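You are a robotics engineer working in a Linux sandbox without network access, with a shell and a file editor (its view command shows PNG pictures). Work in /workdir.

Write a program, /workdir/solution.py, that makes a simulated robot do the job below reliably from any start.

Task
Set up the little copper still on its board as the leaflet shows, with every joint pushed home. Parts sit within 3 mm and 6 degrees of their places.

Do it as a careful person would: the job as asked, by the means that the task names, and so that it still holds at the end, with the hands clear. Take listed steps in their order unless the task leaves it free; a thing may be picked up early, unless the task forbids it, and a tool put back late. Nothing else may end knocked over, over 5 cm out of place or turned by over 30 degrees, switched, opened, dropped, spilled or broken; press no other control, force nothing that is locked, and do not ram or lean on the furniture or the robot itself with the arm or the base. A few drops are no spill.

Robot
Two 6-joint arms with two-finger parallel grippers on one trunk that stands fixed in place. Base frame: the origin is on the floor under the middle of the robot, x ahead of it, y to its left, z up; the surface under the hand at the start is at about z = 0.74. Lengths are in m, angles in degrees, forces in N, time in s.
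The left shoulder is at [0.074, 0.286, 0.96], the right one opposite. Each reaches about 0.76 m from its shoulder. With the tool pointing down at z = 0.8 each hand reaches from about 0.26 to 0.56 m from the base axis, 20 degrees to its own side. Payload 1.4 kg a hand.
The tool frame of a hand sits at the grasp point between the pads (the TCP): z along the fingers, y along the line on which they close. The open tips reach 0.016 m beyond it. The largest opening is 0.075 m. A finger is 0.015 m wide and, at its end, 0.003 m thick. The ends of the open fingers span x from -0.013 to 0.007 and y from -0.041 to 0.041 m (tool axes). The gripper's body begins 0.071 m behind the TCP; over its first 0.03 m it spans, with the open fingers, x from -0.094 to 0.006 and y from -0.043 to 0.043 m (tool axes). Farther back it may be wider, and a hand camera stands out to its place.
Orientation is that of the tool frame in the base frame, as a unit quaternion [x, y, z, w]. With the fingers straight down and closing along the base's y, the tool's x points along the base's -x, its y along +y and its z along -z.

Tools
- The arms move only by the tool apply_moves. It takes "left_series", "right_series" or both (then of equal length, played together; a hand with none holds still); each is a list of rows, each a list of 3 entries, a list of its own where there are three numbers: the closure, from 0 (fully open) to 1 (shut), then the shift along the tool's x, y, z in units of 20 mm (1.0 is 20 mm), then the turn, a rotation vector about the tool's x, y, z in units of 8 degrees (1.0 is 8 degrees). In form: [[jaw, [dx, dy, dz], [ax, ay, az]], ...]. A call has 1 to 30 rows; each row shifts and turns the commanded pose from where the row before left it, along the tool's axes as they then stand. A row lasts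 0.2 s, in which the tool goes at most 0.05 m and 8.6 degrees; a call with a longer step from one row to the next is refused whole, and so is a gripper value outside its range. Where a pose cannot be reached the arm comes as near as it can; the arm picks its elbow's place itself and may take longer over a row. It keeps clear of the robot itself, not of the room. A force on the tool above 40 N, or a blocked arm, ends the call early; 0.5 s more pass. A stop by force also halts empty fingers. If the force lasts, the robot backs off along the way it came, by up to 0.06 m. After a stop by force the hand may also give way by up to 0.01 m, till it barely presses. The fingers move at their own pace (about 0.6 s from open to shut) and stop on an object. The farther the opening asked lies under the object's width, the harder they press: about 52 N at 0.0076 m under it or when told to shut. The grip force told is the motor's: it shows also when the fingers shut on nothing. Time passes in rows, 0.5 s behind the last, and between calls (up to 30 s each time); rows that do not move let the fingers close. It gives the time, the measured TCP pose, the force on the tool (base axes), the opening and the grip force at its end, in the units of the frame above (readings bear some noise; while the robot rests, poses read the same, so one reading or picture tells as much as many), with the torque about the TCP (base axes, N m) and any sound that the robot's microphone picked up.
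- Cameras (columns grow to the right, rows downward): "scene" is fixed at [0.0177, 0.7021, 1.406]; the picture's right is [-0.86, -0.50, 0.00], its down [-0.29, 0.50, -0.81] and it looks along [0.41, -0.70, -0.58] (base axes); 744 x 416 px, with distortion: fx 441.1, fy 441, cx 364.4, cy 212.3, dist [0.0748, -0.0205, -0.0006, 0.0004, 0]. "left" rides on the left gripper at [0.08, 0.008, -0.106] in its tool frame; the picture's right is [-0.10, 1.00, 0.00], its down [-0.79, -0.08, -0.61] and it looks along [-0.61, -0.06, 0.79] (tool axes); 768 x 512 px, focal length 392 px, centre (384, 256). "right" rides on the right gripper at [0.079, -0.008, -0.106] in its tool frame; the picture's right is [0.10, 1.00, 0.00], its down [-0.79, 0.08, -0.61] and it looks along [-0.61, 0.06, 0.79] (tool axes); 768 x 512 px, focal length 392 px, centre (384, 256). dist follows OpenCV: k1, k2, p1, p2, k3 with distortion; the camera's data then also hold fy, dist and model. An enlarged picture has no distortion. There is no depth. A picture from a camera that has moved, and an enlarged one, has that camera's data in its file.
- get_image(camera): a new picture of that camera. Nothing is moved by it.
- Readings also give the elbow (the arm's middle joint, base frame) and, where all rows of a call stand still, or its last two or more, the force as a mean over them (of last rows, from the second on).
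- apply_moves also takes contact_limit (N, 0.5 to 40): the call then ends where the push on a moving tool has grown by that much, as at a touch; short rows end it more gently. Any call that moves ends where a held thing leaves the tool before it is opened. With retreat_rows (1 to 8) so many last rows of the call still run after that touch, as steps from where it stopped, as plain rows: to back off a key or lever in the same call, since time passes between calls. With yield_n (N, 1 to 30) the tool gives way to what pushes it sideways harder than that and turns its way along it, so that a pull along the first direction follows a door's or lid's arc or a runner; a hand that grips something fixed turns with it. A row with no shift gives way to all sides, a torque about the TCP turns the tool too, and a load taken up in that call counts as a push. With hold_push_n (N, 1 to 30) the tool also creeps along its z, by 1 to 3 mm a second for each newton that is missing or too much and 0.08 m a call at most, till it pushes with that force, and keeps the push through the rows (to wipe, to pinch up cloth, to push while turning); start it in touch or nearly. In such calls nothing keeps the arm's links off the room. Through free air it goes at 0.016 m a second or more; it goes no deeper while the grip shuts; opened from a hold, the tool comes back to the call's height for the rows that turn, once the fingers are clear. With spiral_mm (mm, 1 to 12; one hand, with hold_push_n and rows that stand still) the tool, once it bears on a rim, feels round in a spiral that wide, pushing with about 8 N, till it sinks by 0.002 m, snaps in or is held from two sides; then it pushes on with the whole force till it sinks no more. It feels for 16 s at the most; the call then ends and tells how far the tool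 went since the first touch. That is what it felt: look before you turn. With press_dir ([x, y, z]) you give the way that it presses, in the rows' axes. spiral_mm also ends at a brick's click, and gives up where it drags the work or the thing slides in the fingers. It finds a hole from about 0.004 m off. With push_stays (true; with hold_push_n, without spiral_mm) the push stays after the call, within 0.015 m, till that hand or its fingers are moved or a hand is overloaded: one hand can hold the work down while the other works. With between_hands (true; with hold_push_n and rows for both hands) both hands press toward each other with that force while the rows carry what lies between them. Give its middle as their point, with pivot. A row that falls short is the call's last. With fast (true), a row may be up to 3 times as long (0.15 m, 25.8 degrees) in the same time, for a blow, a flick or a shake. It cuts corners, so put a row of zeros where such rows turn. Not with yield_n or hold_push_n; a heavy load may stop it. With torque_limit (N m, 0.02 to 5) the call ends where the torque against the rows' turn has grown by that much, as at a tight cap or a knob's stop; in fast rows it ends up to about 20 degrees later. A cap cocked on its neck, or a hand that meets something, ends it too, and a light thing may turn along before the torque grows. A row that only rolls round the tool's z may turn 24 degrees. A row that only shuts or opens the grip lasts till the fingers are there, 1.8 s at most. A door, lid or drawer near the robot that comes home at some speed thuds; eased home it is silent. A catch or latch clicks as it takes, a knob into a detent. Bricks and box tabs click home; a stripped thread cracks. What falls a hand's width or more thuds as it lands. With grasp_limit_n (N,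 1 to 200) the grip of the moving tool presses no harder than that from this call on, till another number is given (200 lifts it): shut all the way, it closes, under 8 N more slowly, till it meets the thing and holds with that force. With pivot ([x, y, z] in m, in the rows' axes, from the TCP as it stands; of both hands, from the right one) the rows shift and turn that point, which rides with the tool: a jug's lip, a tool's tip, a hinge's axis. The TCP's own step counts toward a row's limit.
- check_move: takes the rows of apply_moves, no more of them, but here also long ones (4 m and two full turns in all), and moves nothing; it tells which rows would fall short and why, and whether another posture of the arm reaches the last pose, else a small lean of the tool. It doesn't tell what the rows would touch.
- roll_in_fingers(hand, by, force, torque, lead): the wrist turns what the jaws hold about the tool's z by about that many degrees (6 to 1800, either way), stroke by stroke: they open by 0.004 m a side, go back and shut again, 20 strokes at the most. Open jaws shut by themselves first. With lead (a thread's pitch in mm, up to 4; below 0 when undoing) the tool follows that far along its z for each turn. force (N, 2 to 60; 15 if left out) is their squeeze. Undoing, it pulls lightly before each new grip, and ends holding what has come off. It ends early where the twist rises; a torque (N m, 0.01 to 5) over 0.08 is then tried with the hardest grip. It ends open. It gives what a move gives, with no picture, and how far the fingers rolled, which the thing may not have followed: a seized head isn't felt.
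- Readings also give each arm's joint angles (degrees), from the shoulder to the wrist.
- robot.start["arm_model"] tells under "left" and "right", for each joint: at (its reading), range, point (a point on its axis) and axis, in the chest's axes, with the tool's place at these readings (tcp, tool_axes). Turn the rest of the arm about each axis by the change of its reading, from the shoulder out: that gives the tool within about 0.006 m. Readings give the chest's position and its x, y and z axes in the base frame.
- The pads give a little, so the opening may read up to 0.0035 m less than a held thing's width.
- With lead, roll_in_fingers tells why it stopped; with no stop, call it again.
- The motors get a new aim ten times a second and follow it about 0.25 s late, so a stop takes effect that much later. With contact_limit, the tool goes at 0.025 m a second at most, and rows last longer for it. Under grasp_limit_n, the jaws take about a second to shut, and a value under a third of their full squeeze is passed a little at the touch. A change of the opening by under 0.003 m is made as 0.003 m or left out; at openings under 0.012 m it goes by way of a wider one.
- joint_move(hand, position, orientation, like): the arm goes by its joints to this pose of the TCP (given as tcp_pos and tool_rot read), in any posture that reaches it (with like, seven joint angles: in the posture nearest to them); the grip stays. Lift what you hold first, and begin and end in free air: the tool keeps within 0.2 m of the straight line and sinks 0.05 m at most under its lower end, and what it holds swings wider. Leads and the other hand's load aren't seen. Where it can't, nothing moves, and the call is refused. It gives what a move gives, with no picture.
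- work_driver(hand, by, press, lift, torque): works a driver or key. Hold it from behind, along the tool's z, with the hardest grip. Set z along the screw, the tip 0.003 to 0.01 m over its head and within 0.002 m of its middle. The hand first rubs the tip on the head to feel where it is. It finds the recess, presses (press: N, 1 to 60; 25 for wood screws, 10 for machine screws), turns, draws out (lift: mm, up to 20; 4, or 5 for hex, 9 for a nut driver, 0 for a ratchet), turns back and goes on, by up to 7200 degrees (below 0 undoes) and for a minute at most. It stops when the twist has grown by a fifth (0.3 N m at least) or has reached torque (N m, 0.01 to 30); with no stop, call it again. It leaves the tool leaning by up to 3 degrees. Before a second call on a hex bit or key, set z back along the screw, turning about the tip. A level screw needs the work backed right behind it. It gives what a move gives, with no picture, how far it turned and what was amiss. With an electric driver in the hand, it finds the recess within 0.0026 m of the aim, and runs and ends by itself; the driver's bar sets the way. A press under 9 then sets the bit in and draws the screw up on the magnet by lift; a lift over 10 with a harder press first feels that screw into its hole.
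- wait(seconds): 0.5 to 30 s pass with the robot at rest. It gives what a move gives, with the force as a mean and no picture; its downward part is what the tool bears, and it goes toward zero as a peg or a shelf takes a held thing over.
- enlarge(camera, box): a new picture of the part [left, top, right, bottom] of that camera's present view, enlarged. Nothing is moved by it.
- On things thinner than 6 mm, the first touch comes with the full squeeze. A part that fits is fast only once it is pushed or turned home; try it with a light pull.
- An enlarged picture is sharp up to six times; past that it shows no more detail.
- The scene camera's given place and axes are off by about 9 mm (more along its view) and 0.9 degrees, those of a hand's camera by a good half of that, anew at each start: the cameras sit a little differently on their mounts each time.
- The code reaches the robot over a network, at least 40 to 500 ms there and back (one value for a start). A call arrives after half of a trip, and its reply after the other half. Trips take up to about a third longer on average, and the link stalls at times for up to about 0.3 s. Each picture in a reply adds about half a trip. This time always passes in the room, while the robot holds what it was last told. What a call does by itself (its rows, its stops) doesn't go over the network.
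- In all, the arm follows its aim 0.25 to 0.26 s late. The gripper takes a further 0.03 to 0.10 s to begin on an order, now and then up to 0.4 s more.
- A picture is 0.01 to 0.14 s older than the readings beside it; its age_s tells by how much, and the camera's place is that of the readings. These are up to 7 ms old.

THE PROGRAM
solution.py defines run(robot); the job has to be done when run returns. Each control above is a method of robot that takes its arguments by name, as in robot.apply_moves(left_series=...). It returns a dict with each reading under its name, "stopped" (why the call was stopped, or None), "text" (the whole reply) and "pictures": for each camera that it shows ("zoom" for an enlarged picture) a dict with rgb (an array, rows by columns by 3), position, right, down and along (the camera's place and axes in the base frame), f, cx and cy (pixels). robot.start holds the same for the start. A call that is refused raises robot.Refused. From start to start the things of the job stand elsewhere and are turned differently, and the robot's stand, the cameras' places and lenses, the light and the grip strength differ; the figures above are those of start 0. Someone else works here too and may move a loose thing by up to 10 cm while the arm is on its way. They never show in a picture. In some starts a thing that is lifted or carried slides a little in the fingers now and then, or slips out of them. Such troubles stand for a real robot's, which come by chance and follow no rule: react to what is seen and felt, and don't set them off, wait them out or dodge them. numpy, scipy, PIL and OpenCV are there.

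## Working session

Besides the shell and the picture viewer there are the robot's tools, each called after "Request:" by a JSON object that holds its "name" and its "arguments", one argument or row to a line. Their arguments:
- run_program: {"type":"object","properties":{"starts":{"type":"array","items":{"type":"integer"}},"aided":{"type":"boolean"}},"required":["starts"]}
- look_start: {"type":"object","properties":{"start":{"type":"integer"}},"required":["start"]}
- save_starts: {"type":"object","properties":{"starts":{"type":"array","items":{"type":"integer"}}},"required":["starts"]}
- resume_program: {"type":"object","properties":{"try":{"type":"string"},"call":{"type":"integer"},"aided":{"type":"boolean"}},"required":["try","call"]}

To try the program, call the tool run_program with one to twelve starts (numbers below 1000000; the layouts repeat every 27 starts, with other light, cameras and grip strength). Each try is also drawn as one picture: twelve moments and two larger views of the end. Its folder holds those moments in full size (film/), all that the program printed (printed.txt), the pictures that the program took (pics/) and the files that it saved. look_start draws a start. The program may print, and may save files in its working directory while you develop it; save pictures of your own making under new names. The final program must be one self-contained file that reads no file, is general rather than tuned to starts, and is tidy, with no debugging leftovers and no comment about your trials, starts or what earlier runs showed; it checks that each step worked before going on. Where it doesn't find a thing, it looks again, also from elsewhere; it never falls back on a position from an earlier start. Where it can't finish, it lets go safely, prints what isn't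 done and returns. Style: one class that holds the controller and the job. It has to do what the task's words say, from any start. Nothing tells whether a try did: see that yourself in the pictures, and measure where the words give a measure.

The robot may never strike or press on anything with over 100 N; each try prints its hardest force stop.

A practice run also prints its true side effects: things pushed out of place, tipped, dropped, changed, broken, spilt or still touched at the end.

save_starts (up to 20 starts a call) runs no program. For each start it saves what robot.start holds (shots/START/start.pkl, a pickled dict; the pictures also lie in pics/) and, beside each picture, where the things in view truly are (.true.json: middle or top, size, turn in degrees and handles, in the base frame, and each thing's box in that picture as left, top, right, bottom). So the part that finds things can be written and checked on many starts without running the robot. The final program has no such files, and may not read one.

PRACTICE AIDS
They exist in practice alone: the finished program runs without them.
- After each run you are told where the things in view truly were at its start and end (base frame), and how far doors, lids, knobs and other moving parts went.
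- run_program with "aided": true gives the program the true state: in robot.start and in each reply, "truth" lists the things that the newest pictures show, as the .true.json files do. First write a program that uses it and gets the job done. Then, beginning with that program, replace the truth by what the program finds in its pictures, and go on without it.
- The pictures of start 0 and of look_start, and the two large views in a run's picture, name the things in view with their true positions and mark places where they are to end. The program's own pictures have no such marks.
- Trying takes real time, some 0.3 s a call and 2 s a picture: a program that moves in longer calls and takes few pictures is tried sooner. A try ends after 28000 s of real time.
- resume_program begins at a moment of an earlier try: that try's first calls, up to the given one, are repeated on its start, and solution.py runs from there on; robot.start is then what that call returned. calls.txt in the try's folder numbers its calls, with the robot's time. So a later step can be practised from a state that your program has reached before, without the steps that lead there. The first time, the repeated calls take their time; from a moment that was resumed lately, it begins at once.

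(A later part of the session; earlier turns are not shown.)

```bash
cd /workdir && wc -l src/*.py && cat src/80_class.py
```

```text
    22 src/10_head.py
    85 src/20_shapes.py
   274 src/30_geom.py
   289 src/40_vision.py
   305 src/50_arm.py
   145 src/60_parts.py
   178 src/70_find.py
   377 src/80_class.py
   266 src/82_survey.py
   216 src/83_plan.py
   311 src/84_handle.py
   114 src/86_job.py
   141 src/95_debug.py
  2723 total


# ---------------------------------------------------------------- the controller

class Trouble(Exception):
    """A step did not work and has to be tried anew."""


class StillBuilder:
    def __init__(self, robot):
        self.robot = robot
        self.random = np.random.default_rng(0)
        self.things = {}
        self.bulk = [("platform", standing(0, 0))]
        self.seated = []
        self.barred = []
        self.lost = set()
        self.retaken = []
        self.clarity = dict.fromkeys([*PARTS, *FIXTURES], 1.0)
        self.searching = True
        self.worker = None
        self.arms = {hand: Rec(hand=hand, sightings=[], spell=0, slopes=np.zeros((0, 18)), gain=np.zeros((0, 0)),
                               weights=np.zeros(0), tool=body(np.eye(4)), jaw=0.0, holds=None, grasp=None,
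                               bears=False, failures=[]) for hand in SIDE}
        self.take_readings(robot.start)
        for hand, arm in self.arms.items():
            arm.command = arm.reading
            picture = (robot.start["pictures"] or {}).get(hand)  #DBG
            if not picture: continue  #DBG
            picture = robot.start["pictures"][hand]
            arm.mount, arm.focal = inverse(arm.reading) @ camera_pose(picture), picture["f"]

    # ------------------------------------------------------------ readings and plain moves

    def call(self, control, **arguments):
        reply = getattr(self.robot, control)(**arguments)
        self.take_readings(reply)
        dbg_call(self, control, arguments, reply)  #DBG
        return reply

    def take_readings(self, reply):
        for hand, arm in self.arms.items():
            if reply.get(hand + "_tcp_pos") is not None:
                arm.reading = pose(Rotation.from_quat(reply[hand + "_tool_rot"]).as_matrix(), reply[hand + "_tcp_pos"])
                arm.q = np.delete(reply[hand + "_joint angles"], 2) * DEG
                arm.width = reply[hand + "_gripper_width"]
                arm.force = np.array(reply.get(hand + "_mean force") or reply[hand + "_contact_force"], float)
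                self.predict(arm)

    def predict(self, arm):
        """Sets the tool, and what it holds, where the readings say they truly are."""
        arm.tool.pose = nudged(arm.reading, pose_error(arm, arm.q))
        if arm.holds:
            self.things[arm.holds].pose = arm.tool.pose @ self.things[arm.holds].mean

    def play(self, arm, poses, **limits):
        """Runs the hand through commanded poses, one a row. Gives the reason if it was stopped."""
        rows = rows_for(poses, arm.jaw)
        for first in range(0, len(rows), 30):
            reply = self.call("apply_moves", **{arm.hand + "_series": rows[first:first + 30]}, **limits)
            arm.command = arm.reading if reply["stopped"] else poses[min(first + 30, len(rows))]
            self.check_grips("left the tool" in (reply["stopped"] or ""))
            if reply["stopped"]:
                return reply["stopped"]
        return None

    def check_grips(self, left=False):
        """Makes sure that a held part is still between the fingers."""
        for arm in self.arms.values():
            name = arm.holds
            if name and (left or arm.width < min(0.4 * arm.held_width, SHUT)):
                arm.holds, arm.spell = None, arm.spell + 1
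                self.lose(name)
                raise Trouble(f"the {name} slipped out of the {arm.hand} hand")

    def slide(self, arm, tool, pace=0.012, touch=None):
        """Moves the tool straight to a true pose, or till it touches something with a force.

        That force is raised for a stretched arm, whose joints' friction reads as a strong push.
        """
        order, q, _ = order_for(arm, tool)
        lever = np.sin(np.clip(min(q[2], arm.q[2]) - ELBOW_SET, 20 * DEG, 60 * DEG)) / np.sin(60 * DEG)
        limits = {"contact_limit": min(touch / lever, 25.0)} if touch else {}
        return self.play(arm, paced(np.array([arm.command, order]), pace, 1), **limits)

    def settle(self, arm, tool, tolerance=0.5 * MM):
        """In free air: takes up what the arm has come to rest short of a true pose."""
        for allowed in (tolerance,) * 3 + (tolerance + MM,) * 2:
            miss = difference(tool, arm.tool.pose)
            if norm(miss[:3]) < allowed and norm(miss[3:]) < 10 * allowed:
                break
            arm.command = arm.reading
            self.slide(arm, tool, touch=15 if norm(miss[:3]) > 5 * MM or allowed > tolerance else None)
        miss = difference(tool, arm.tool.pose)
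        if norm(miss[:3]) > 5 * MM or norm(miss[3:]) > 3 * DEG:
            raise Trouble(f"the {arm.hand} hand did not get to its place")

    def open_to(self, arm, width, **limits):
        arm.jaw = float(np.clip(1 - width / FULL_OPENING, 0, 1))
        self.call("apply_moves", **{arm.hand + "_series": [[arm.jaw, [0, 0, 0], [0, 0, 0]]]}, **limits)

    # ------------------------------------------------------------ keeping clear

    def other(self, arm):
        return self.arms[OTHER[arm.hand]]

    def holder(self):
        return next((arm for arm in self.arms.values() if arm.holds), None)

    def known(self, without=()):
        """The things that are taken to be where they were last seen."""
        return {name: thing for name, thing in self.things.items() if name not in [*without, *self.lost]}

    def lose(self, name):
        """Notes that a thing is not where it was; its last pose is kept as the place to search round."""
        self.lost.add(name)
        self.seated = [other for other in self.seated if other != name]

    def obstacles(self, without=()):
        held = [arm.holds for arm in self.arms.values()]
        return self.bulk + [(name, thing.pose) for name, thing in self.known([*without, *held]).items()]

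    def around(self, arm):
        """The obstacles, with the other hand and what it holds among them."""
        other = self.other(arm)
        held = [(other.holds, self.things[other.holds].pose)] if other.holds else []
        return self.obstacles() + hand_pieces(other.tool.pose, other.width) + held

    def hazards(self):
        """The spaces in which things may lie unseen."""
        zones = [("haze", pose(position=self.things[name].pose[:3, 3])) for name in self.lost]
        return zones + [("unknown", standing(0, 0))] * self.searching

    def gaps(self, arm, q, tools, opening, obstacles, load=None):
        """The least gap, for each posture, between the arm (with a load, given as points) and the things or itself."""
        own = hand_balls(opening)
        if load is not None:
            own = np.vstack([own, np.pad(load, ((0, 0), (0, 1)))])
        own, links = placed_balls(tools, own), link_balls(arm.hand, q)
        balls = np.concatenate([own, links[:, 5:]], 1)
        coarse = np.concatenate([own[:, :len(HAND_BALLS)], own[:, len(HAND_BALLS)::8]], 1)
        to_itself = gap_between(coarse, links[:, :6]) - 5 * MM
        return np.min([gap_to_things(balls, obstacles), gap_to_table(balls), to_itself], 0)

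    def gaps_to_other(self, arm, q, tools):
        """The least gap, for each posture, between the two arms with what they hold, less a margin."""
        other, balls = self.other(arm), []
        for one, angles, frames in ((arm, q, tools), (other, other.q[None], other.tool.pose[None])):
            balls.append(arm_balls(one.hand, angles, frames, one.width, 8))
            if one.holds:
                load = np.pad(self.load_of(one)[::6], ((0, 0), (0, 1)))
                balls[-1] = np.concatenate([balls[-1], placed_balls(frames, load)], 1)
        return gap_between(*balls) - 8 * MM

    def load_of(self, arm):
        return apply(self.things[arm.holds].mean, shape_of(arm.holds).coarse) if arm.holds else None

    def clearance(self, arm, ends):
        """A test of postures for a way between two ends, near which the gaps may be as small as they are there.

        Gives None if the second end is not free.
        """
        load, groups = self.load_of(arm), [things for things in (self.obstacles(), self.hazards()) if things]

        def measure(q, tools):
            return np.array([self.gaps_to_other(arm, q, tools)]
                            + [self.gaps(arm, q, tools, arm.width, things, load) for things in groups])

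        def test(q):
            tools = true_tool(arm, q)
            wanted = (at_ends[:, None] - 2 * MM + 0.15 * norm(tools[:, None, :3, 3] - tips[:, :3, 3])).min(-1)
            return (measure(q, tools) >= np.minimum(wanted, 0.018)).all(0)

        tips = true_tool(arm, ends)
        at_ends = measure(ends, tips)
        return test if at_ends[:2, 1].min() > -3 * MM else None

    def heights(self, arm, q):
        """How high over the table the fingers and their load hang in postures."""
        points = np.vstack([finger_points(), self.load_of(arm)]) if arm.holds else finger_points()
        return apply(true_tool(arm, q), points)[..., 2].min(-1) - TABLE_Z

    def low_way(self, arm, ends, test):
        """A way on which the held part goes round things, upright and low, so that little happens if it falls."""
        tips, share = true_tool(arm, ends), self.random.uniform(size=(400, 1))
        axes = true_tool(arm, ends[0] + share * (ends[1] - ends[0]))[:, :3, :3]
        ups = unit(tips[0, 2, :3] + share * (tips[1, 2, :3] - tips[0, 2, :3]))
        axes = turn(np.cross(dot(axes, ups[:, None]), UP)) @ axes
        places = tips[0, :3, 3] + share * (tips[1, :3, 3] - tips[0, :3, 3])
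        places += self.random.normal(0, 0.07, places.shape)
        places[:, 2] = TABLE_Z + self.random.choice(CARRY, len(share)) - (axes[:, 2] @ self.load_of(arm).T).min(1)
        plumb = displaced(arm.hand, ends[:, None], np.outer(np.arange(-0.15, 0.16, 0.02), UP))
        nodes = free_nodes(arm.hand, ends, [order_for(arm, pose(axes, places))[1], *plumb], test)
        return shortest_way(nodes, test, np.square(self.heights(arm, nodes)))

    def raised_way(self, arm, ends, test):
        """A way up, across and down; if that can be done, it crosses above the parts."""
        tips = true_tool(arm, ends)
        wished = np.clip(CRUISE - self.heights(arm, ends), 0, norm(tips[1, :2, 3] - tips[0, :2, 3]))
        lifts = [sorted({0, low, low / 2, low + 0.04, low + 0.1, low + 0.16}) for low in wished]
        for pair in sorted(((a, b) for a in lifts[0] for b in lifts[1]),
                           key=lambda pair: sum(pair) + 9 * np.clip(wished - pair, 0, None).sum()):
            vias = displaced(arm.hand, ends, np.outer(pair, UP))
            q = through([ends[0], *vias, ends[1]])
            if reachable(arm.hand, vias).all() and test(q[::5]).all() and test(q).all():
                return q
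        return None

    def any_way(self, arm, ends, test):
        """A way over random postures near the ends and near the folded arm."""
        offsets = self.random.uniform((-0.14, -0.14, -0.03), 0.14, (2, 80, 3)) * self.random.uniform(0.3, 1, (2, 80, 1))
        middles = (ends.sum(0) + FOLDED) / 3 + self.random.normal(0, (0.5, 0.35, 0.3, 0.3, 0.2, 0.4), (80, 6))
        nodes = free_nodes(arm.hand, ends, [*displaced(arm.hand, ends[:, None], offsets), middles], test)
        return shortest_way(nodes, test, np.ones(len(nodes)))

    def way(self, arm, goal):
        """Joint angles along a free way from where the arm is to the goal's, or None."""
        ends = np.array([arm.q, goal])
        if test := self.clearance(arm, ends):
            for planner in [self.low_way] * bool(arm.holds) + [self.raised_way, self.any_way]:
                if (q := planner(arm, ends, test)) is not None:
                    dbg_way(self, arm, planner, q)  #DBG
                    return q
        return None

    def travel(self, arm, tool):
        """Takes the tool through free air to a true pose."""
        self.follow(arm, order_for(arm, tool)[1])
        log("sag", arm.holds, difference(arm.reading, arm.command) * np.repeat((1000, 1 / DEG), 3))  #DBG
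        self.settle(arm, tool, 2.5 * MM)

    def follow(self, arm, goal):
        q = self.way(arm, goal)
        if q is None:
            raise Trouble(f"no free way for the {arm.hand} hand")
        poses = forward(arm.hand, q)[0]
        if self.play(arm, paced(np.concatenate([poses, poses[-1:]]), 0.02 if arm.holds else 0.035, 2)):
            raise Trouble(f"the {arm.hand} arm met something on its way")

    def park(self, arm):
        if norm(arm.q - PARKED) > 0.1:
            self.follow(arm, PARKED)

    def make_room(self, arm):
        """Parks the other hand; while that is hemmed in, this one swings out toward its own side."""
        for swing_by in (12, 25, 40):
            if not self.attempt(self.park, self.other(arm)):
                break
            self.attempt(self.follow, arm, displaced(arm.hand, arm.q - swing_by * DEG * np.eye(6)[0], 0.04 * UP))

    # ------------------------------------------------------------ looking

    def view_of(self, arm, picture, carrier):
        view, other = make_view(picture, carrier, arm.mount), self.other(arm)
        view.hidden = hand_mask(view, arm.width + MM * bool(arm.holds), 1.5 * MM)
        for ball in link_balls(other.hand, other.q):
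            cover(view, view.hidden, ball[None, :3], 1.15 * ball[3])
        view.screens = [(name, frame, 2 * MM)
                        for name, frame in hand_pieces(other.tool.pose, other.width) + self.bulk[:1]]
        return view

    def snap(self, arm):
        """A view of a hand's camera; its carrier is the tool, expected where the readings say."""
        picture = self.call("get_image", camera=arm.hand)["pictures"][arm.hand]
        arm.tool.mean = arm.tool.pose.copy()
        arm.tool.prior = pose_doubt(arm, arm.q) + arm.bears * spread(2 * MM, 0.4 * DEG)
        return self.view_of(arm, picture, arm.tool)

    def close_up(self, arm, view, points):
        """An enlarged view of the points, or None if they do not show."""
        pixels, depth = project(view, points)
        pixels = pixels[(depth > 0.03) & (pixels > 0).all(1) & (pixels < view.size).all(1)]
        if len(pixels) < 3:
            return None
        half = np.maximum(np.ptp(pixels, axis=0) / 2 + 8, (64, 43))
        middle = (pixels.min(0) + pixels.max(0)) / 2
        box = np.clip(np.r_[middle - half, middle + half], 0, np.tile(view.size, 2))
        picture = self.call("enlarge", camera=arm.hand, box=[int(v) for v in box])["pictures"]["zoom"]
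        return self.view_of(arm, picture, arm.tool)

    def look(self, arms, focus=None):
        """Takes pictures (also enlarged ones of the focus points) and brings hands and things into line with them."""
        views, resting = [self.snap(arm) for arm in arms], self.known()
        self.check_grips()
        fit(views, resting, (6, 4, 3, 2))
        close = [] if focus is None else [self.close_up(arm, view, focus) for arm, view in zip(arms, views)]
        close = [view for view in close if view is not None]
        support = fit(views + close, resting, (6, 4, 3, 2, 1.5, 1.5) if close else (1.5, 1.2))
        for arm in arms:
            share = backing(support, arm.holds)[1] if arm.holds else 1.0
            if share < 0.62 and self.find_in_hand(arm, views, close, share):
                support = fit(views + close, resting, (6, 4, 3, 2, 1.5, 1.5))
        for k, arm in enumerate(arms):
            length, share = backing({key: v for key, v in support.items() if key[0] == k and key[1] != arm.holds})
            if length > 150 and share > 0.4 and not arm.bears:
                arm.sightings = arm.sightings[-70:] + [sighting(arm.q, arm.spell, arm.reading, arm.tool)]
                learn_faults(arm)
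        dbg_look(self, arms, views + close, resting, support)  #DBG
        self.remember(resting, support)
        return views + close, support

    def remember(self, things, support):
        """Makes the fitted poses the ones to expect, and notes which things were not where they should be."""
        for name, thing in things.items():
            length, share = backing(support, name)
            if name in [arm.holds for arm in self.arms.values()]:
                if share > 0.35:
                    thing.mean, thing.prior = inverse(thing.parent.pose) @ thing.pose, thing.cov + GRIP_DRIFT
            elif thing.parent is None:
                if length > 100 and share < 0.3 * self.clarity[name]:
                    self.lose(name)
                    thing.pose = thing.mean.copy()
                elif length > 20:
                    step = difference(thing.pose, thing.mean) * (1, 1, 0, 0, 0, 1)
                    thing.mean = nudged(thing.mean, step) if is_level(thing.mean) else thing.pose.copy()
                    thing.prior = table_doubt(thing.mean, 0.7 * MM, 0.7 * DEG)
        for arm in self.arms.values():
            if not arm.bears:
                self.predict(arm)

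    def find_in_hand(self, arm, views, close, share):
        """Searches for a part that may have slid or turned between the pads. Gives whether a pose fits better."""
        name, thing, tool = arm.holds, self.things[arm.holds], arm.tool.pose
        pivot = pose(position=apply(thing.mean, arm.grasp.middle[None])[0])
        turns = np.mgrid[-12:13:12, -48:49:8, 0:1].reshape(3, -1).T * DEG
        slides = np.mgrid[-16:17:2, 0:1, -8:19:2].reshape(3, -1).T * MM
        frames = tool @ pivot @ pose(turn(turns)) @ inverse(pivot) @ thing.mean
        shifts = np.tile(slides @ tool[:3, :3].T, (len(turns), 1, 1))
        axes, others = np.kron(np.eye(2), tool[:3, :3]), self.known([name])
        doubt, costs = axes @ GRIP_DOUBT @ axes.T, 0.1 * norm(turns)[:, None] + 2 * norm(slides)
        finds = [try_place(views, name, frame, others, doubt) for frame in hunt(views, name, frames, shifts, 8, costs)]
        if close:
            finds = [try_place(views + close, name, find.pose, others, doubt) for find in finds]
        unmoved = try_place(views + close, name, thing.pose, others, doubt)
        best = best_of([unmoved] + [altered(find, support=find.support - 0.05) for find in finds])
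        log("in hand", name, " ".join("%.2f/%.0f" % (f.support, f.length) for f in [unmoved] + finds), difference(inverse(tool) @ best.pose, thing.mean) * np.repeat((1000, 1 / DEG), 3))  #DBG
        if best.support < max(share + 0.03, 0.35):
            return False
        thing.pose, thing.mean, thing.prior = best.pose, inverse(tool) @ best.pose, GRIP_DOUBT
        return True

    def vantage(self, arm, point, rises, ranges, worth, tries=25):
        """A true tool pose, clear of everything, from which the camera sees the point well."""
        count, uniform = 4000, self.random.uniform
        rise, far = uniform(*rises, count) * DEG, uniform(*ranges, count)
        where = np.c_[uniform(-0.45, 0.45, count), uniform(-0.48, -0.3, count), np.ones(count)]
        facing = tool_axes(bearing(arm.hand, point)[0] + uniform(-2, 2, count), np.pi / 2 - rise - 16 * DEG,
                           uniform(-0.5, 0.5, count))
        eye = point - far[:, None] * unit(np.einsum("nij,nj->ni", facing @ arm.mount[:3, :3], where))
        tools = pose(facing, eye - facing @ arm.mount[:3, 3])
        _, q, room = order_for(arm, tools)
        costs = strain(q, room) + 2 * far + 0.15 * norm(q - arm.q) + 0.3 * abs(where[:, 0])
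        order = [k for k in np.argsort(costs)[:600] if np.isfinite(costs[k])]
        best, obstacles = (np.inf, None), self.obstacles() + self.hazards()
        for some in np.array_split(self.random.permutation(order), 20):
            if len(some) and tries > 0:
                gaps = np.minimum(self.gaps(arm, q[some], tools[some], arm.width, obstacles),
                                  self.gaps_to_other(arm, q[some], tools[some]) - 0.01)
                for k in some[gaps > 0.015][:4]:
                    tries -= 1
                    best = min(best, (costs[k] - worth(self.sketch(arm, tools[k])), tools[k]), key=lambda pair: pair[0])
        return best[1]

    def sketch(self, arm, tool):
        """The view, without a picture, that a hand's camera would have from a pose."""
        blank = {"rgb": np.zeros((64, 96, 3), np.uint8), "f": arm.focal / 8, "cx": 48, "cy": 32}
        return self.view_of(arm, blank, body(tool))

    def shown_share(self, view, name, frame, zone=None):
        """The share of a thing's edges, of those near the points zone if given, that nothing hides in the view."""
        others = [(n, thing.pose, 0.0) for n, thing in self.known([name]).items()]
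        bare = altered(view, screens=[], hidden=0 * view.hidden, f=view.f / 4)
        lengths = []
        for edges in (visible_edges(view, name, frame, others), visible_edges(bare, name, frame)):
            near = 1 if zone is None else norm(apply(frame, edges.points)[:, None] - zone).min(1, initial=9) < 0.02
            lengths.append((edges.lengths * edges.trust * near).sum())
        return lengths[0] / (lengths[1] + 1e-6)
```

```bash
cd /workdir && cat src/84_handle.py
```

```text
    # ------------------------------------------------------------ taking and putting

    def shed(self, arm):
        """Lets go, as low as the hand can get, of a part that the shutting fingers have caught as it slipped."""
        tools = shifted(arm.tool.pose, np.outer(np.arange(0, -0.25, -0.005), UP))
        _, q, room = order_for(arm, tools)
        free = np.cumprod((room > 0) & (self.gaps(arm, q, tools, arm.width, self.around(arm)) > 5 * MM))
        self.slide(arm, tools[max(free.sum() - 1, 0)], 0.004, touch=6)
        self.open_to(arm, open_width(arm.width))

    def draw_back(self, arm):
        """Draws a hand out from among the things: straight up with a part, else the freest way."""
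        arm.command, arm.bears = arm.reading, False
        if arm.jaw == 1 and arm.width > SHUT and not arm.holds:
            self.shed(arm)
        tool = arm.tool.pose
        direction = UP if arm.holds else self.way_in(arm, tool, arm.width, self.around(arm))[1]
        lengths = np.arange(0, PARTS[arm.holds].over + 0.011 if arm.holds else APPROACH + 0.011, 0.005)
        tools = shifted(tool, np.outer(lengths, direction))
        gaps = self.gaps(arm, order_for(arm, tools)[1], tools, arm.width, self.around(arm), self.load_of(arm))
        if (best := np.minimum(gaps, 0.022).argmax()) > 0:
            self.slide(arm, tools[best], 0.008)

    def rise(self, arm):
        """Lifts a hand straight up, as far as it is free to go, out of the spaces in which things may lie unseen."""
        heights, load = np.arange(0, 0.2, 0.01), self.load_of(arm)
        tools = shifted(arm.tool.pose, np.outer(heights, UP))
        _, q, room = order_for(arm, tools)
        gaps, risks = (self.gaps(arm, q, tools, arm.width, things, load)
                       for things in (self.obstacles(), self.hazards()))
        gaps = np.minimum(gaps, self.gaps_to_other(arm, q, tools))
        free = np.cumprod((heights == 0) | ((room > 2 * DEG) & (gaps > min(gaps[0], 0.01) - MM))) > 0
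        if (best := np.where(free, np.minimum(risks + 0.01 * heights, 0.01), -1).argmax()) > 0:
            self.slide(arm, tools[best])

    def sight_part(self, arm, name):
        """Looks at a part that is about to be taken, and makes sure that it is still there."""
        thing = self.things[name]
        if thing.parent is None:
            thing.prior = table_doubt(thing.mean, 3 * MM, 3 * DEG)
        length, share = backing(self.look([arm])[1], name)
        if name in self.lost or (length > 100 and share < (0.4 * self.clarity[name] if thing.parent is None else 0.25)):
            self.lose(name)
            raise Trouble(f"the {name} is not where it was")
        return thing.pose

    def take(self, name, plan):
        """Brings the open fingers round a part, by sight, and shuts them."""
        arm, thing, grasp = plan.arm, self.things[name], plan.grasp
        thing.pose, thing.mean = thing.pose @ plan.twin, thing.mean @ plan.twin
        tool = thing.pose @ grasp.frame
        direction = self.way_in(arm, tool, open_width(grasp.width), self.around(arm))[1]
        self.open_to(arm, open_width(grasp.width))
        with self.trying(arm, name, tool):
            self.travel(arm, shifted(tool, APPROACH * direction))
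            near = shifted(self.sight_part(arm, name) @ grasp.frame, 0.018 * direction)
            self.slide(arm, near, touch=12)
            self.settle(arm, near, 1.0 * MM)
            tool = self.sight_part(arm, name) @ grasp.frame
            for _ in range(3):
                self.slide(arm, tool, 0.005, touch=8)
                if norm(difference(tool, arm.tool.pose)[:3]) < 3 * MM:
                    break
                arm.command = arm.reading
            else:
                raise Trouble(f"the fingers met something on their way to the {name}")
            self.settle(arm, tool, 0.8 * MM)
            self.grip(arm, name, grasp)

    def pick(self, name, plan):
        """Takes a part and lifts it. If it then hangs by the very tips, it is put down to be taken anew."""
        arm, thing, lift = plan.arm, self.things[name], self.lift_for(name)
        self.park(self.other(arm))
        self.worker = arm
        self.take(name, plan)
        self.slide(arm, shifted(arm.tool.pose, lift), 0.008)
        self.look([arm])
        meant, middle = (apply(frame, plan.grasp.middle[None])[0]
                         for frame in (inverse(plan.grasp.frame), self.things[name].mean))
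        log("on the pads", meant * 1000, "->", middle * 1000)  #DBG
        insecure = norm(middle - meant) > 3 * MM and (middle[2] > 13.5 * MM or middle[0] > 3.5 * MM)
        if insecure and thing.parent is None and self.retaken.count(name) < 2:
            self.retaken.append(name)
            if plan.cost < GOOD_ENOUGH:
                self.put_down(arm, thing.pose)
            else:
                self.set_aside(arm)
            raise Trouble(f"the {name} has slid in the fingers")

    def pass_on(self, arm, plan):
        """Holds a part out in the air for the other hand to take it, and lets go of it."""
        name, held, taker = arm.holds, self.things[arm.holds], self.other(arm)
        self.travel(arm, self.tool_at(arm, plan.goal))
        self.look([arm])
        arm.holds, self.things[name] = None, body(held.pose, spread(6 * MM, 3 * DEG), body(np.eye(4)))
        try:
            self.take(name, plan.onward)
        finally:
            if not taker.holds:
                arm.holds, self.things[name] = name, held
                self.lost.discard(name)
        self.worker = taker
        self.open_and_leave(arm)
        self.look([taker])

    @contextmanager
    def trying(self, arm, name, tool):
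        """Notes the tool's pose as one to avoid if the step fails while the part is still at hand."""
        try:
            yield
        except Trouble:
            if name not in self.lost:
                arm.failures.append(tool)
            raise

    def grip(self, arm, name, grasp):
        """Shuts the fingers on a part, which from then on rides with the tool."""
        self.open_to(arm, 0.0, grasp_limit_n=grasp.force)
        self.call("wait", seconds=0.5)
        log("gripped", name, "width %.1f of %.1f" % (arm.width * 1000, grasp.width * 1000), difference(arm.tool.pose, self.things[name].pose @ grasp.frame) * 1000)  #DBG
        if not max(grasp.width - 4.5 * MM, 0.3 * grasp.width) < arm.width < grasp.width + 4 * MM:
            self.open_to(arm, open_width(grasp.width))
            raise Trouble(f"the fingers did not close on the {name} as they should")
        held = self.things[name] = body(self.things[name].pose, GRIP_DOUBT, arm.tool)
        held.mean[1, 3] -= apply(held.mean, grasp.middle[None])[0, 1]
        arm.holds, arm.grasp, arm.held_width, arm.spell = name, grasp, arm.width, arm.spell + 1

    def tool_at(self, arm, goal, height=0.0):
        """The tool's pose that has the held part at a height over the goal."""
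        return shifted(goal, height * UP) @ inverse(self.things[arm.holds].mean)

    def height_over(self, arm, goal):
        return self.things[arm.holds].pose[2, 3] - goal[2, 3]

    def lower(self, arm, goal):
        """Lowers the held part straight down to the goal's height, or till it bears on something."""
        for _ in range(3):
            drop = self.height_over(arm, goal) + 2 * MM
            if drop < 3.5 * MM or not self.slide(arm, shifted(arm.tool.pose, -drop * UP), 0.003, touch=8):
                break

    def press(self, arm):
        """Pushes the held part down, in steps that take back what the soft arm yields sideways, and eases off again."""
        rest = arm.reading
        for _ in range(3):
            deeper = nudged(arm.command,
                            difference(rest, arm.reading) * (1, 1, 0, 1, 1, 1) - np.r_[1.5 * MM * UP, 0, 0, 0])
            self.play(arm, np.array([arm.command, deeper, deeper]))
        log("pressed", arm.force, difference(arm.reading, rest) * np.repeat((1000, 1 / DEG), 3))  #DBG
        for _ in range(2):
            self.play(arm, np.array([arm.command, arm.reading, arm.reading]))

    def open_and_leave(self, arm):
        arm.holds, arm.bears, arm.spell = None, False, arm.spell + 1
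        self.open_to(arm, release_width(arm.grasp.width))
        direction = self.way_in(arm, arm.tool.pose, arm.width, self.around(arm))[1]
        self.slide(arm, shifted(arm.tool.pose, APPROACH * direction), 0.008)

    def let_go(self, arm, thing):
        """Draws the hand away from the part that it holds, which is now thing."""
        self.things[arm.holds] = thing
        self.open_and_leave(arm)

    def put_down(self, arm, goal):
        """Sets the held part on the table."""
        name = arm.holds
        with self.trying(arm, name, self.tool_at(arm, goal)):
            self.travel(arm, self.tool_at(arm, goal, LIFT))
            self.look([arm])
            self.travel(arm, self.tool_at(arm, goal, LIFT))
        self.lower(arm, goal)
        self.let_go(arm, on_table(grounded(name, goal), 4 * MM, 4 * DEG))
        self.look([arm])

    def set_aside(self, arm):
        """Puts a held part on the table: so that it rests there if that can be done, else leaning as it does now."""
        name, thing = arm.holds, self.things[arm.holds]
        frames = pose(rot(2, np.arange(0, 360, 30) * DEG)) @ thing.pose
        goals = np.array([grounded(name, shifted(frame, spot - middle_of(name, frame)))
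                          for spot in self.free_spots(name) for frame in frames])
        _, q, room = order_for(arm, goals @ inverse(thing.mean))
        handiest = np.argsort(strain(q, room) + 0.3 * norm(q - arm.q))[:24:3]
        self.make_room(arm)
        for goal in ([plan.goal] if (plan := self.plan(name, aside=True)) else []) + list(goals[handiest]):
            if arm.holds:
                self.attempt(self.put_down, arm, goal)

    # ------------------------------------------------------------ seating

    def aligned(self, name, goal):
        """Of the poses that seat a part, the one nearest to goal."""
        seat = self.seat_of(name)
        if name in SYMMETRY:
            return min(seat @ twins(name, 1), key=lambda frame: norm(difference(frame, goal)[3:]))
        return pose(swing(goal[:3, 2], seat[:3, 2]) @ goal[:3, :3], seat[:3, 3])

    def centred(self, name, seat):
        """A seat, shifted within its play toward the part's place over the board, to keep the stack plumb."""
        back = (apply(self.things["board"].pose, place_on_board(name)[None])[0] - seat[:3, 3]) * (1, 1, 0)
        return shifted(seat, back * SOCKET_PLAY / max(norm(back), SOCKET_PLAY))

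    def watch(self, arm, name, goal):
        """Brings the other hand's camera to where it sees the held part and its seat.

        Gives the arms to look with and the points to look at.
        """
        watcher, spec, thing = self.other(arm), PARTS[name], self.things[name]
        points = shape_of(name).coarse
        feet = [apply(goal, points[(points[:, 2] < z + spec.entry + 0.004) & (x * points[:, 0] >= 0)]) for x, z in
                ([(1, 0.0), (-1, 0.021)] if name == "neck" else [(0, 0.0)])]
        if name == "worm":
            feet = [foot + 0.06 * UP for foot in feet]
        zone = np.vstack(feet)
        holder = unit((zone.mean(0) - (arm.tool.pose @ arm.mount)[:3, 3]))

        def worth(view):
            across = norm(np.cross(holder, unit(zone.mean(0) - lens_of(view)[:3, 3])))
            shares = [self.shown_share(view, base, self.things[base].pose, zone) for base in bases_of(name)]
            return 1.5 * across + 3 * self.shown_share(view, name, thing.pose) + 3 * min(shares)

        self.open_to(watcher, 0.0, grasp_limit_n=10)
        tool = self.vantage(watcher, zone.mean(0) + 0.015 * UP, (15, 42), (0.24, 0.42), worth)
        if tool is not None:
            self.travel(watcher, tool)
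        return Rec(arms=[arm] if tool is None else [watcher, arm], zone=zone, grip=thing.mean)

    def look_closely(self, name, watch):
        return self.look(watch.arms, np.vstack([watch.zone, apply(self.things[name].pose, shape_of(name).coarse)]))

    def look_at_work(self, name, watch):
        """Looks closely at a part and its seat, and makes sure that what it goes on is still there. Gives the views."""
        views, support = self.look_closely(name, watch)
        for base in bases_of(name):
            length, share = backing(support, base)
            if base in PARTS and length > 300 and share < 0.4:
                self.confirm(base, views)
            if base not in self.seated + ["board"] or "board" in self.lost:
                raise Trouble(f"the {base} is not where it was")
        return views

    def confirm(self, name, views):
        """Measures anew how a part sits on its base. If it does not show there, it counts as lost."""
        find = self.on_seat(name, views)
        self.lose(name)
        if find.support > 0.3:
            self.note(find)

    def line_up(self, arm, name, goal, height, watch):
        """Holds the part straight over its seat at a height, by sight. Gives the seat as last seen."""
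        for _ in range(4):
            self.settle(arm, self.tool_at(arm, goal, height))
            self.look_at_work(name, watch)
            goal = self.centred(name, self.aligned(name, goal))
            miss = difference(shifted(goal, height * UP), self.things[name].pose)
            log("line up", name, "h %.0f" % (height * 1000), "miss", miss[:3] * 1000, miss[3:] / DEG)  #DBG
            slid = difference(inverse(self.things[name].mean), inverse(watch.grip))
            if norm(slid[:3]) > 5 * MM or norm(slid[3:]) > 8 * DEG:
                tools = np.array([self.tool_at(arm, goal, share * height) for share in (0, 0.5, 1)])
                if self.nearness(arm, tools, arm.width, self.around(arm)) > GOOD_ENOUGH:
                    raise Trouble(f"the {name} has slid in the fingers")
            if norm(miss[:2]) < 1.5 * MM and abs(miss[2]) < 3 * MM and norm(miss[3:]) < 2 * DEG:
                break
        self.settle(arm, self.tool_at(arm, goal, height), 0.4 * MM)
        return goal

    def push_home(self, arm, name, goal, watch):
        """Lowers and presses the part into its seat, and takes the side load off. Gives how far off it then shows."""
        self.lower(arm, goal)
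        log("touch", dbg_height(self, name, goal), arm.force)  #DBG
        arm.bears = True
        self.press(arm)
        self.settle(arm, shifted(arm.tool.pose, difference(goal, self.things[name].pose)[:3] * (1, 1, 0)), 0.6 * MM)
        self.things[name].prior = GRIP_DOUBT / 4
        self.look_closely(name, watch)
        log("seen", dbg_height(self, name, goal))  #DBG
        off, arm.bears = difference(self.things[name].pose, self.aligned(name, goal)), False
        self.predict(arm)
        return off

    def seat(self, arm, name, goal):
        """Puts the held part in its place and pushes it home."""
        spec = PARTS[name]
        with self.trying(arm, name, self.tool_at(arm, goal)):
            self.travel(arm, self.tool_at(arm, goal, spec.over))
            watch = self.watch(arm, name, goal)
            goal = self.line_up(arm, name, goal, spec.over, watch)
            for allowed in (3 * MM, 3 * MM, spec.entry):
                low = self.tool_at(arm, goal, spec.entry + 4 * MM)
                self.slide(arm, low, 0.005, touch=10 if low[2, 3] < arm.tool.pose[2, 3] else None)
                goal = self.line_up(arm, name, goal, spec.entry + 4 * MM, watch)
                off = self.push_home(arm, name, goal, watch)
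                if off[2] < allowed and norm(off[:2]) < 4 * MM and norm(off[3:]) < 6 * DEG:
                    break
            else:
                raise Trouble(f"the {name} does not go into its place")
            self.let_go(arm, body(self.aligned(name, goal), SEAT_DOUBT, self.things[spec.base]))
            self.confirm(name, self.look_at_work(name, watch))
            log("released", dbg_height(self, name, goal), dbg_truth(self, name))  #DBG
            if name not in self.seated:
                raise Trouble(f"the {name} does not sit as it should")

    def on_seat(self, name, views):
        """The best find of a part on its seat or a little over it."""
        near = self.things[name].pose if name in self.things and self.things[name].pose[2, 2] > 0.9 else np.eye(4)
        seat, heights = self.aligned(name, near), np.arange(0, PARTS[name].entry + 4 * MM, 3.5 * MM)
        finds = [try_place(views, name, shifted(seat, height * UP), self.known([name]), SEAT_DOUBT)
                 for height in heights]
        find = max(finds, key=lambda find: find.support - 5 * abs(find.pose[2, 3] - seat[2, 3]))
        log("on seat", name, "len %.0f" % find.length, " ".join("%.2f@%.1f" % (f.support, (f.pose[2, 3] - seat[2, 3]) * 1000) for f in finds), difference(find.pose, seat) * np.repeat((1000, 1 / DEG), 3))  #DBG
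        return find
```

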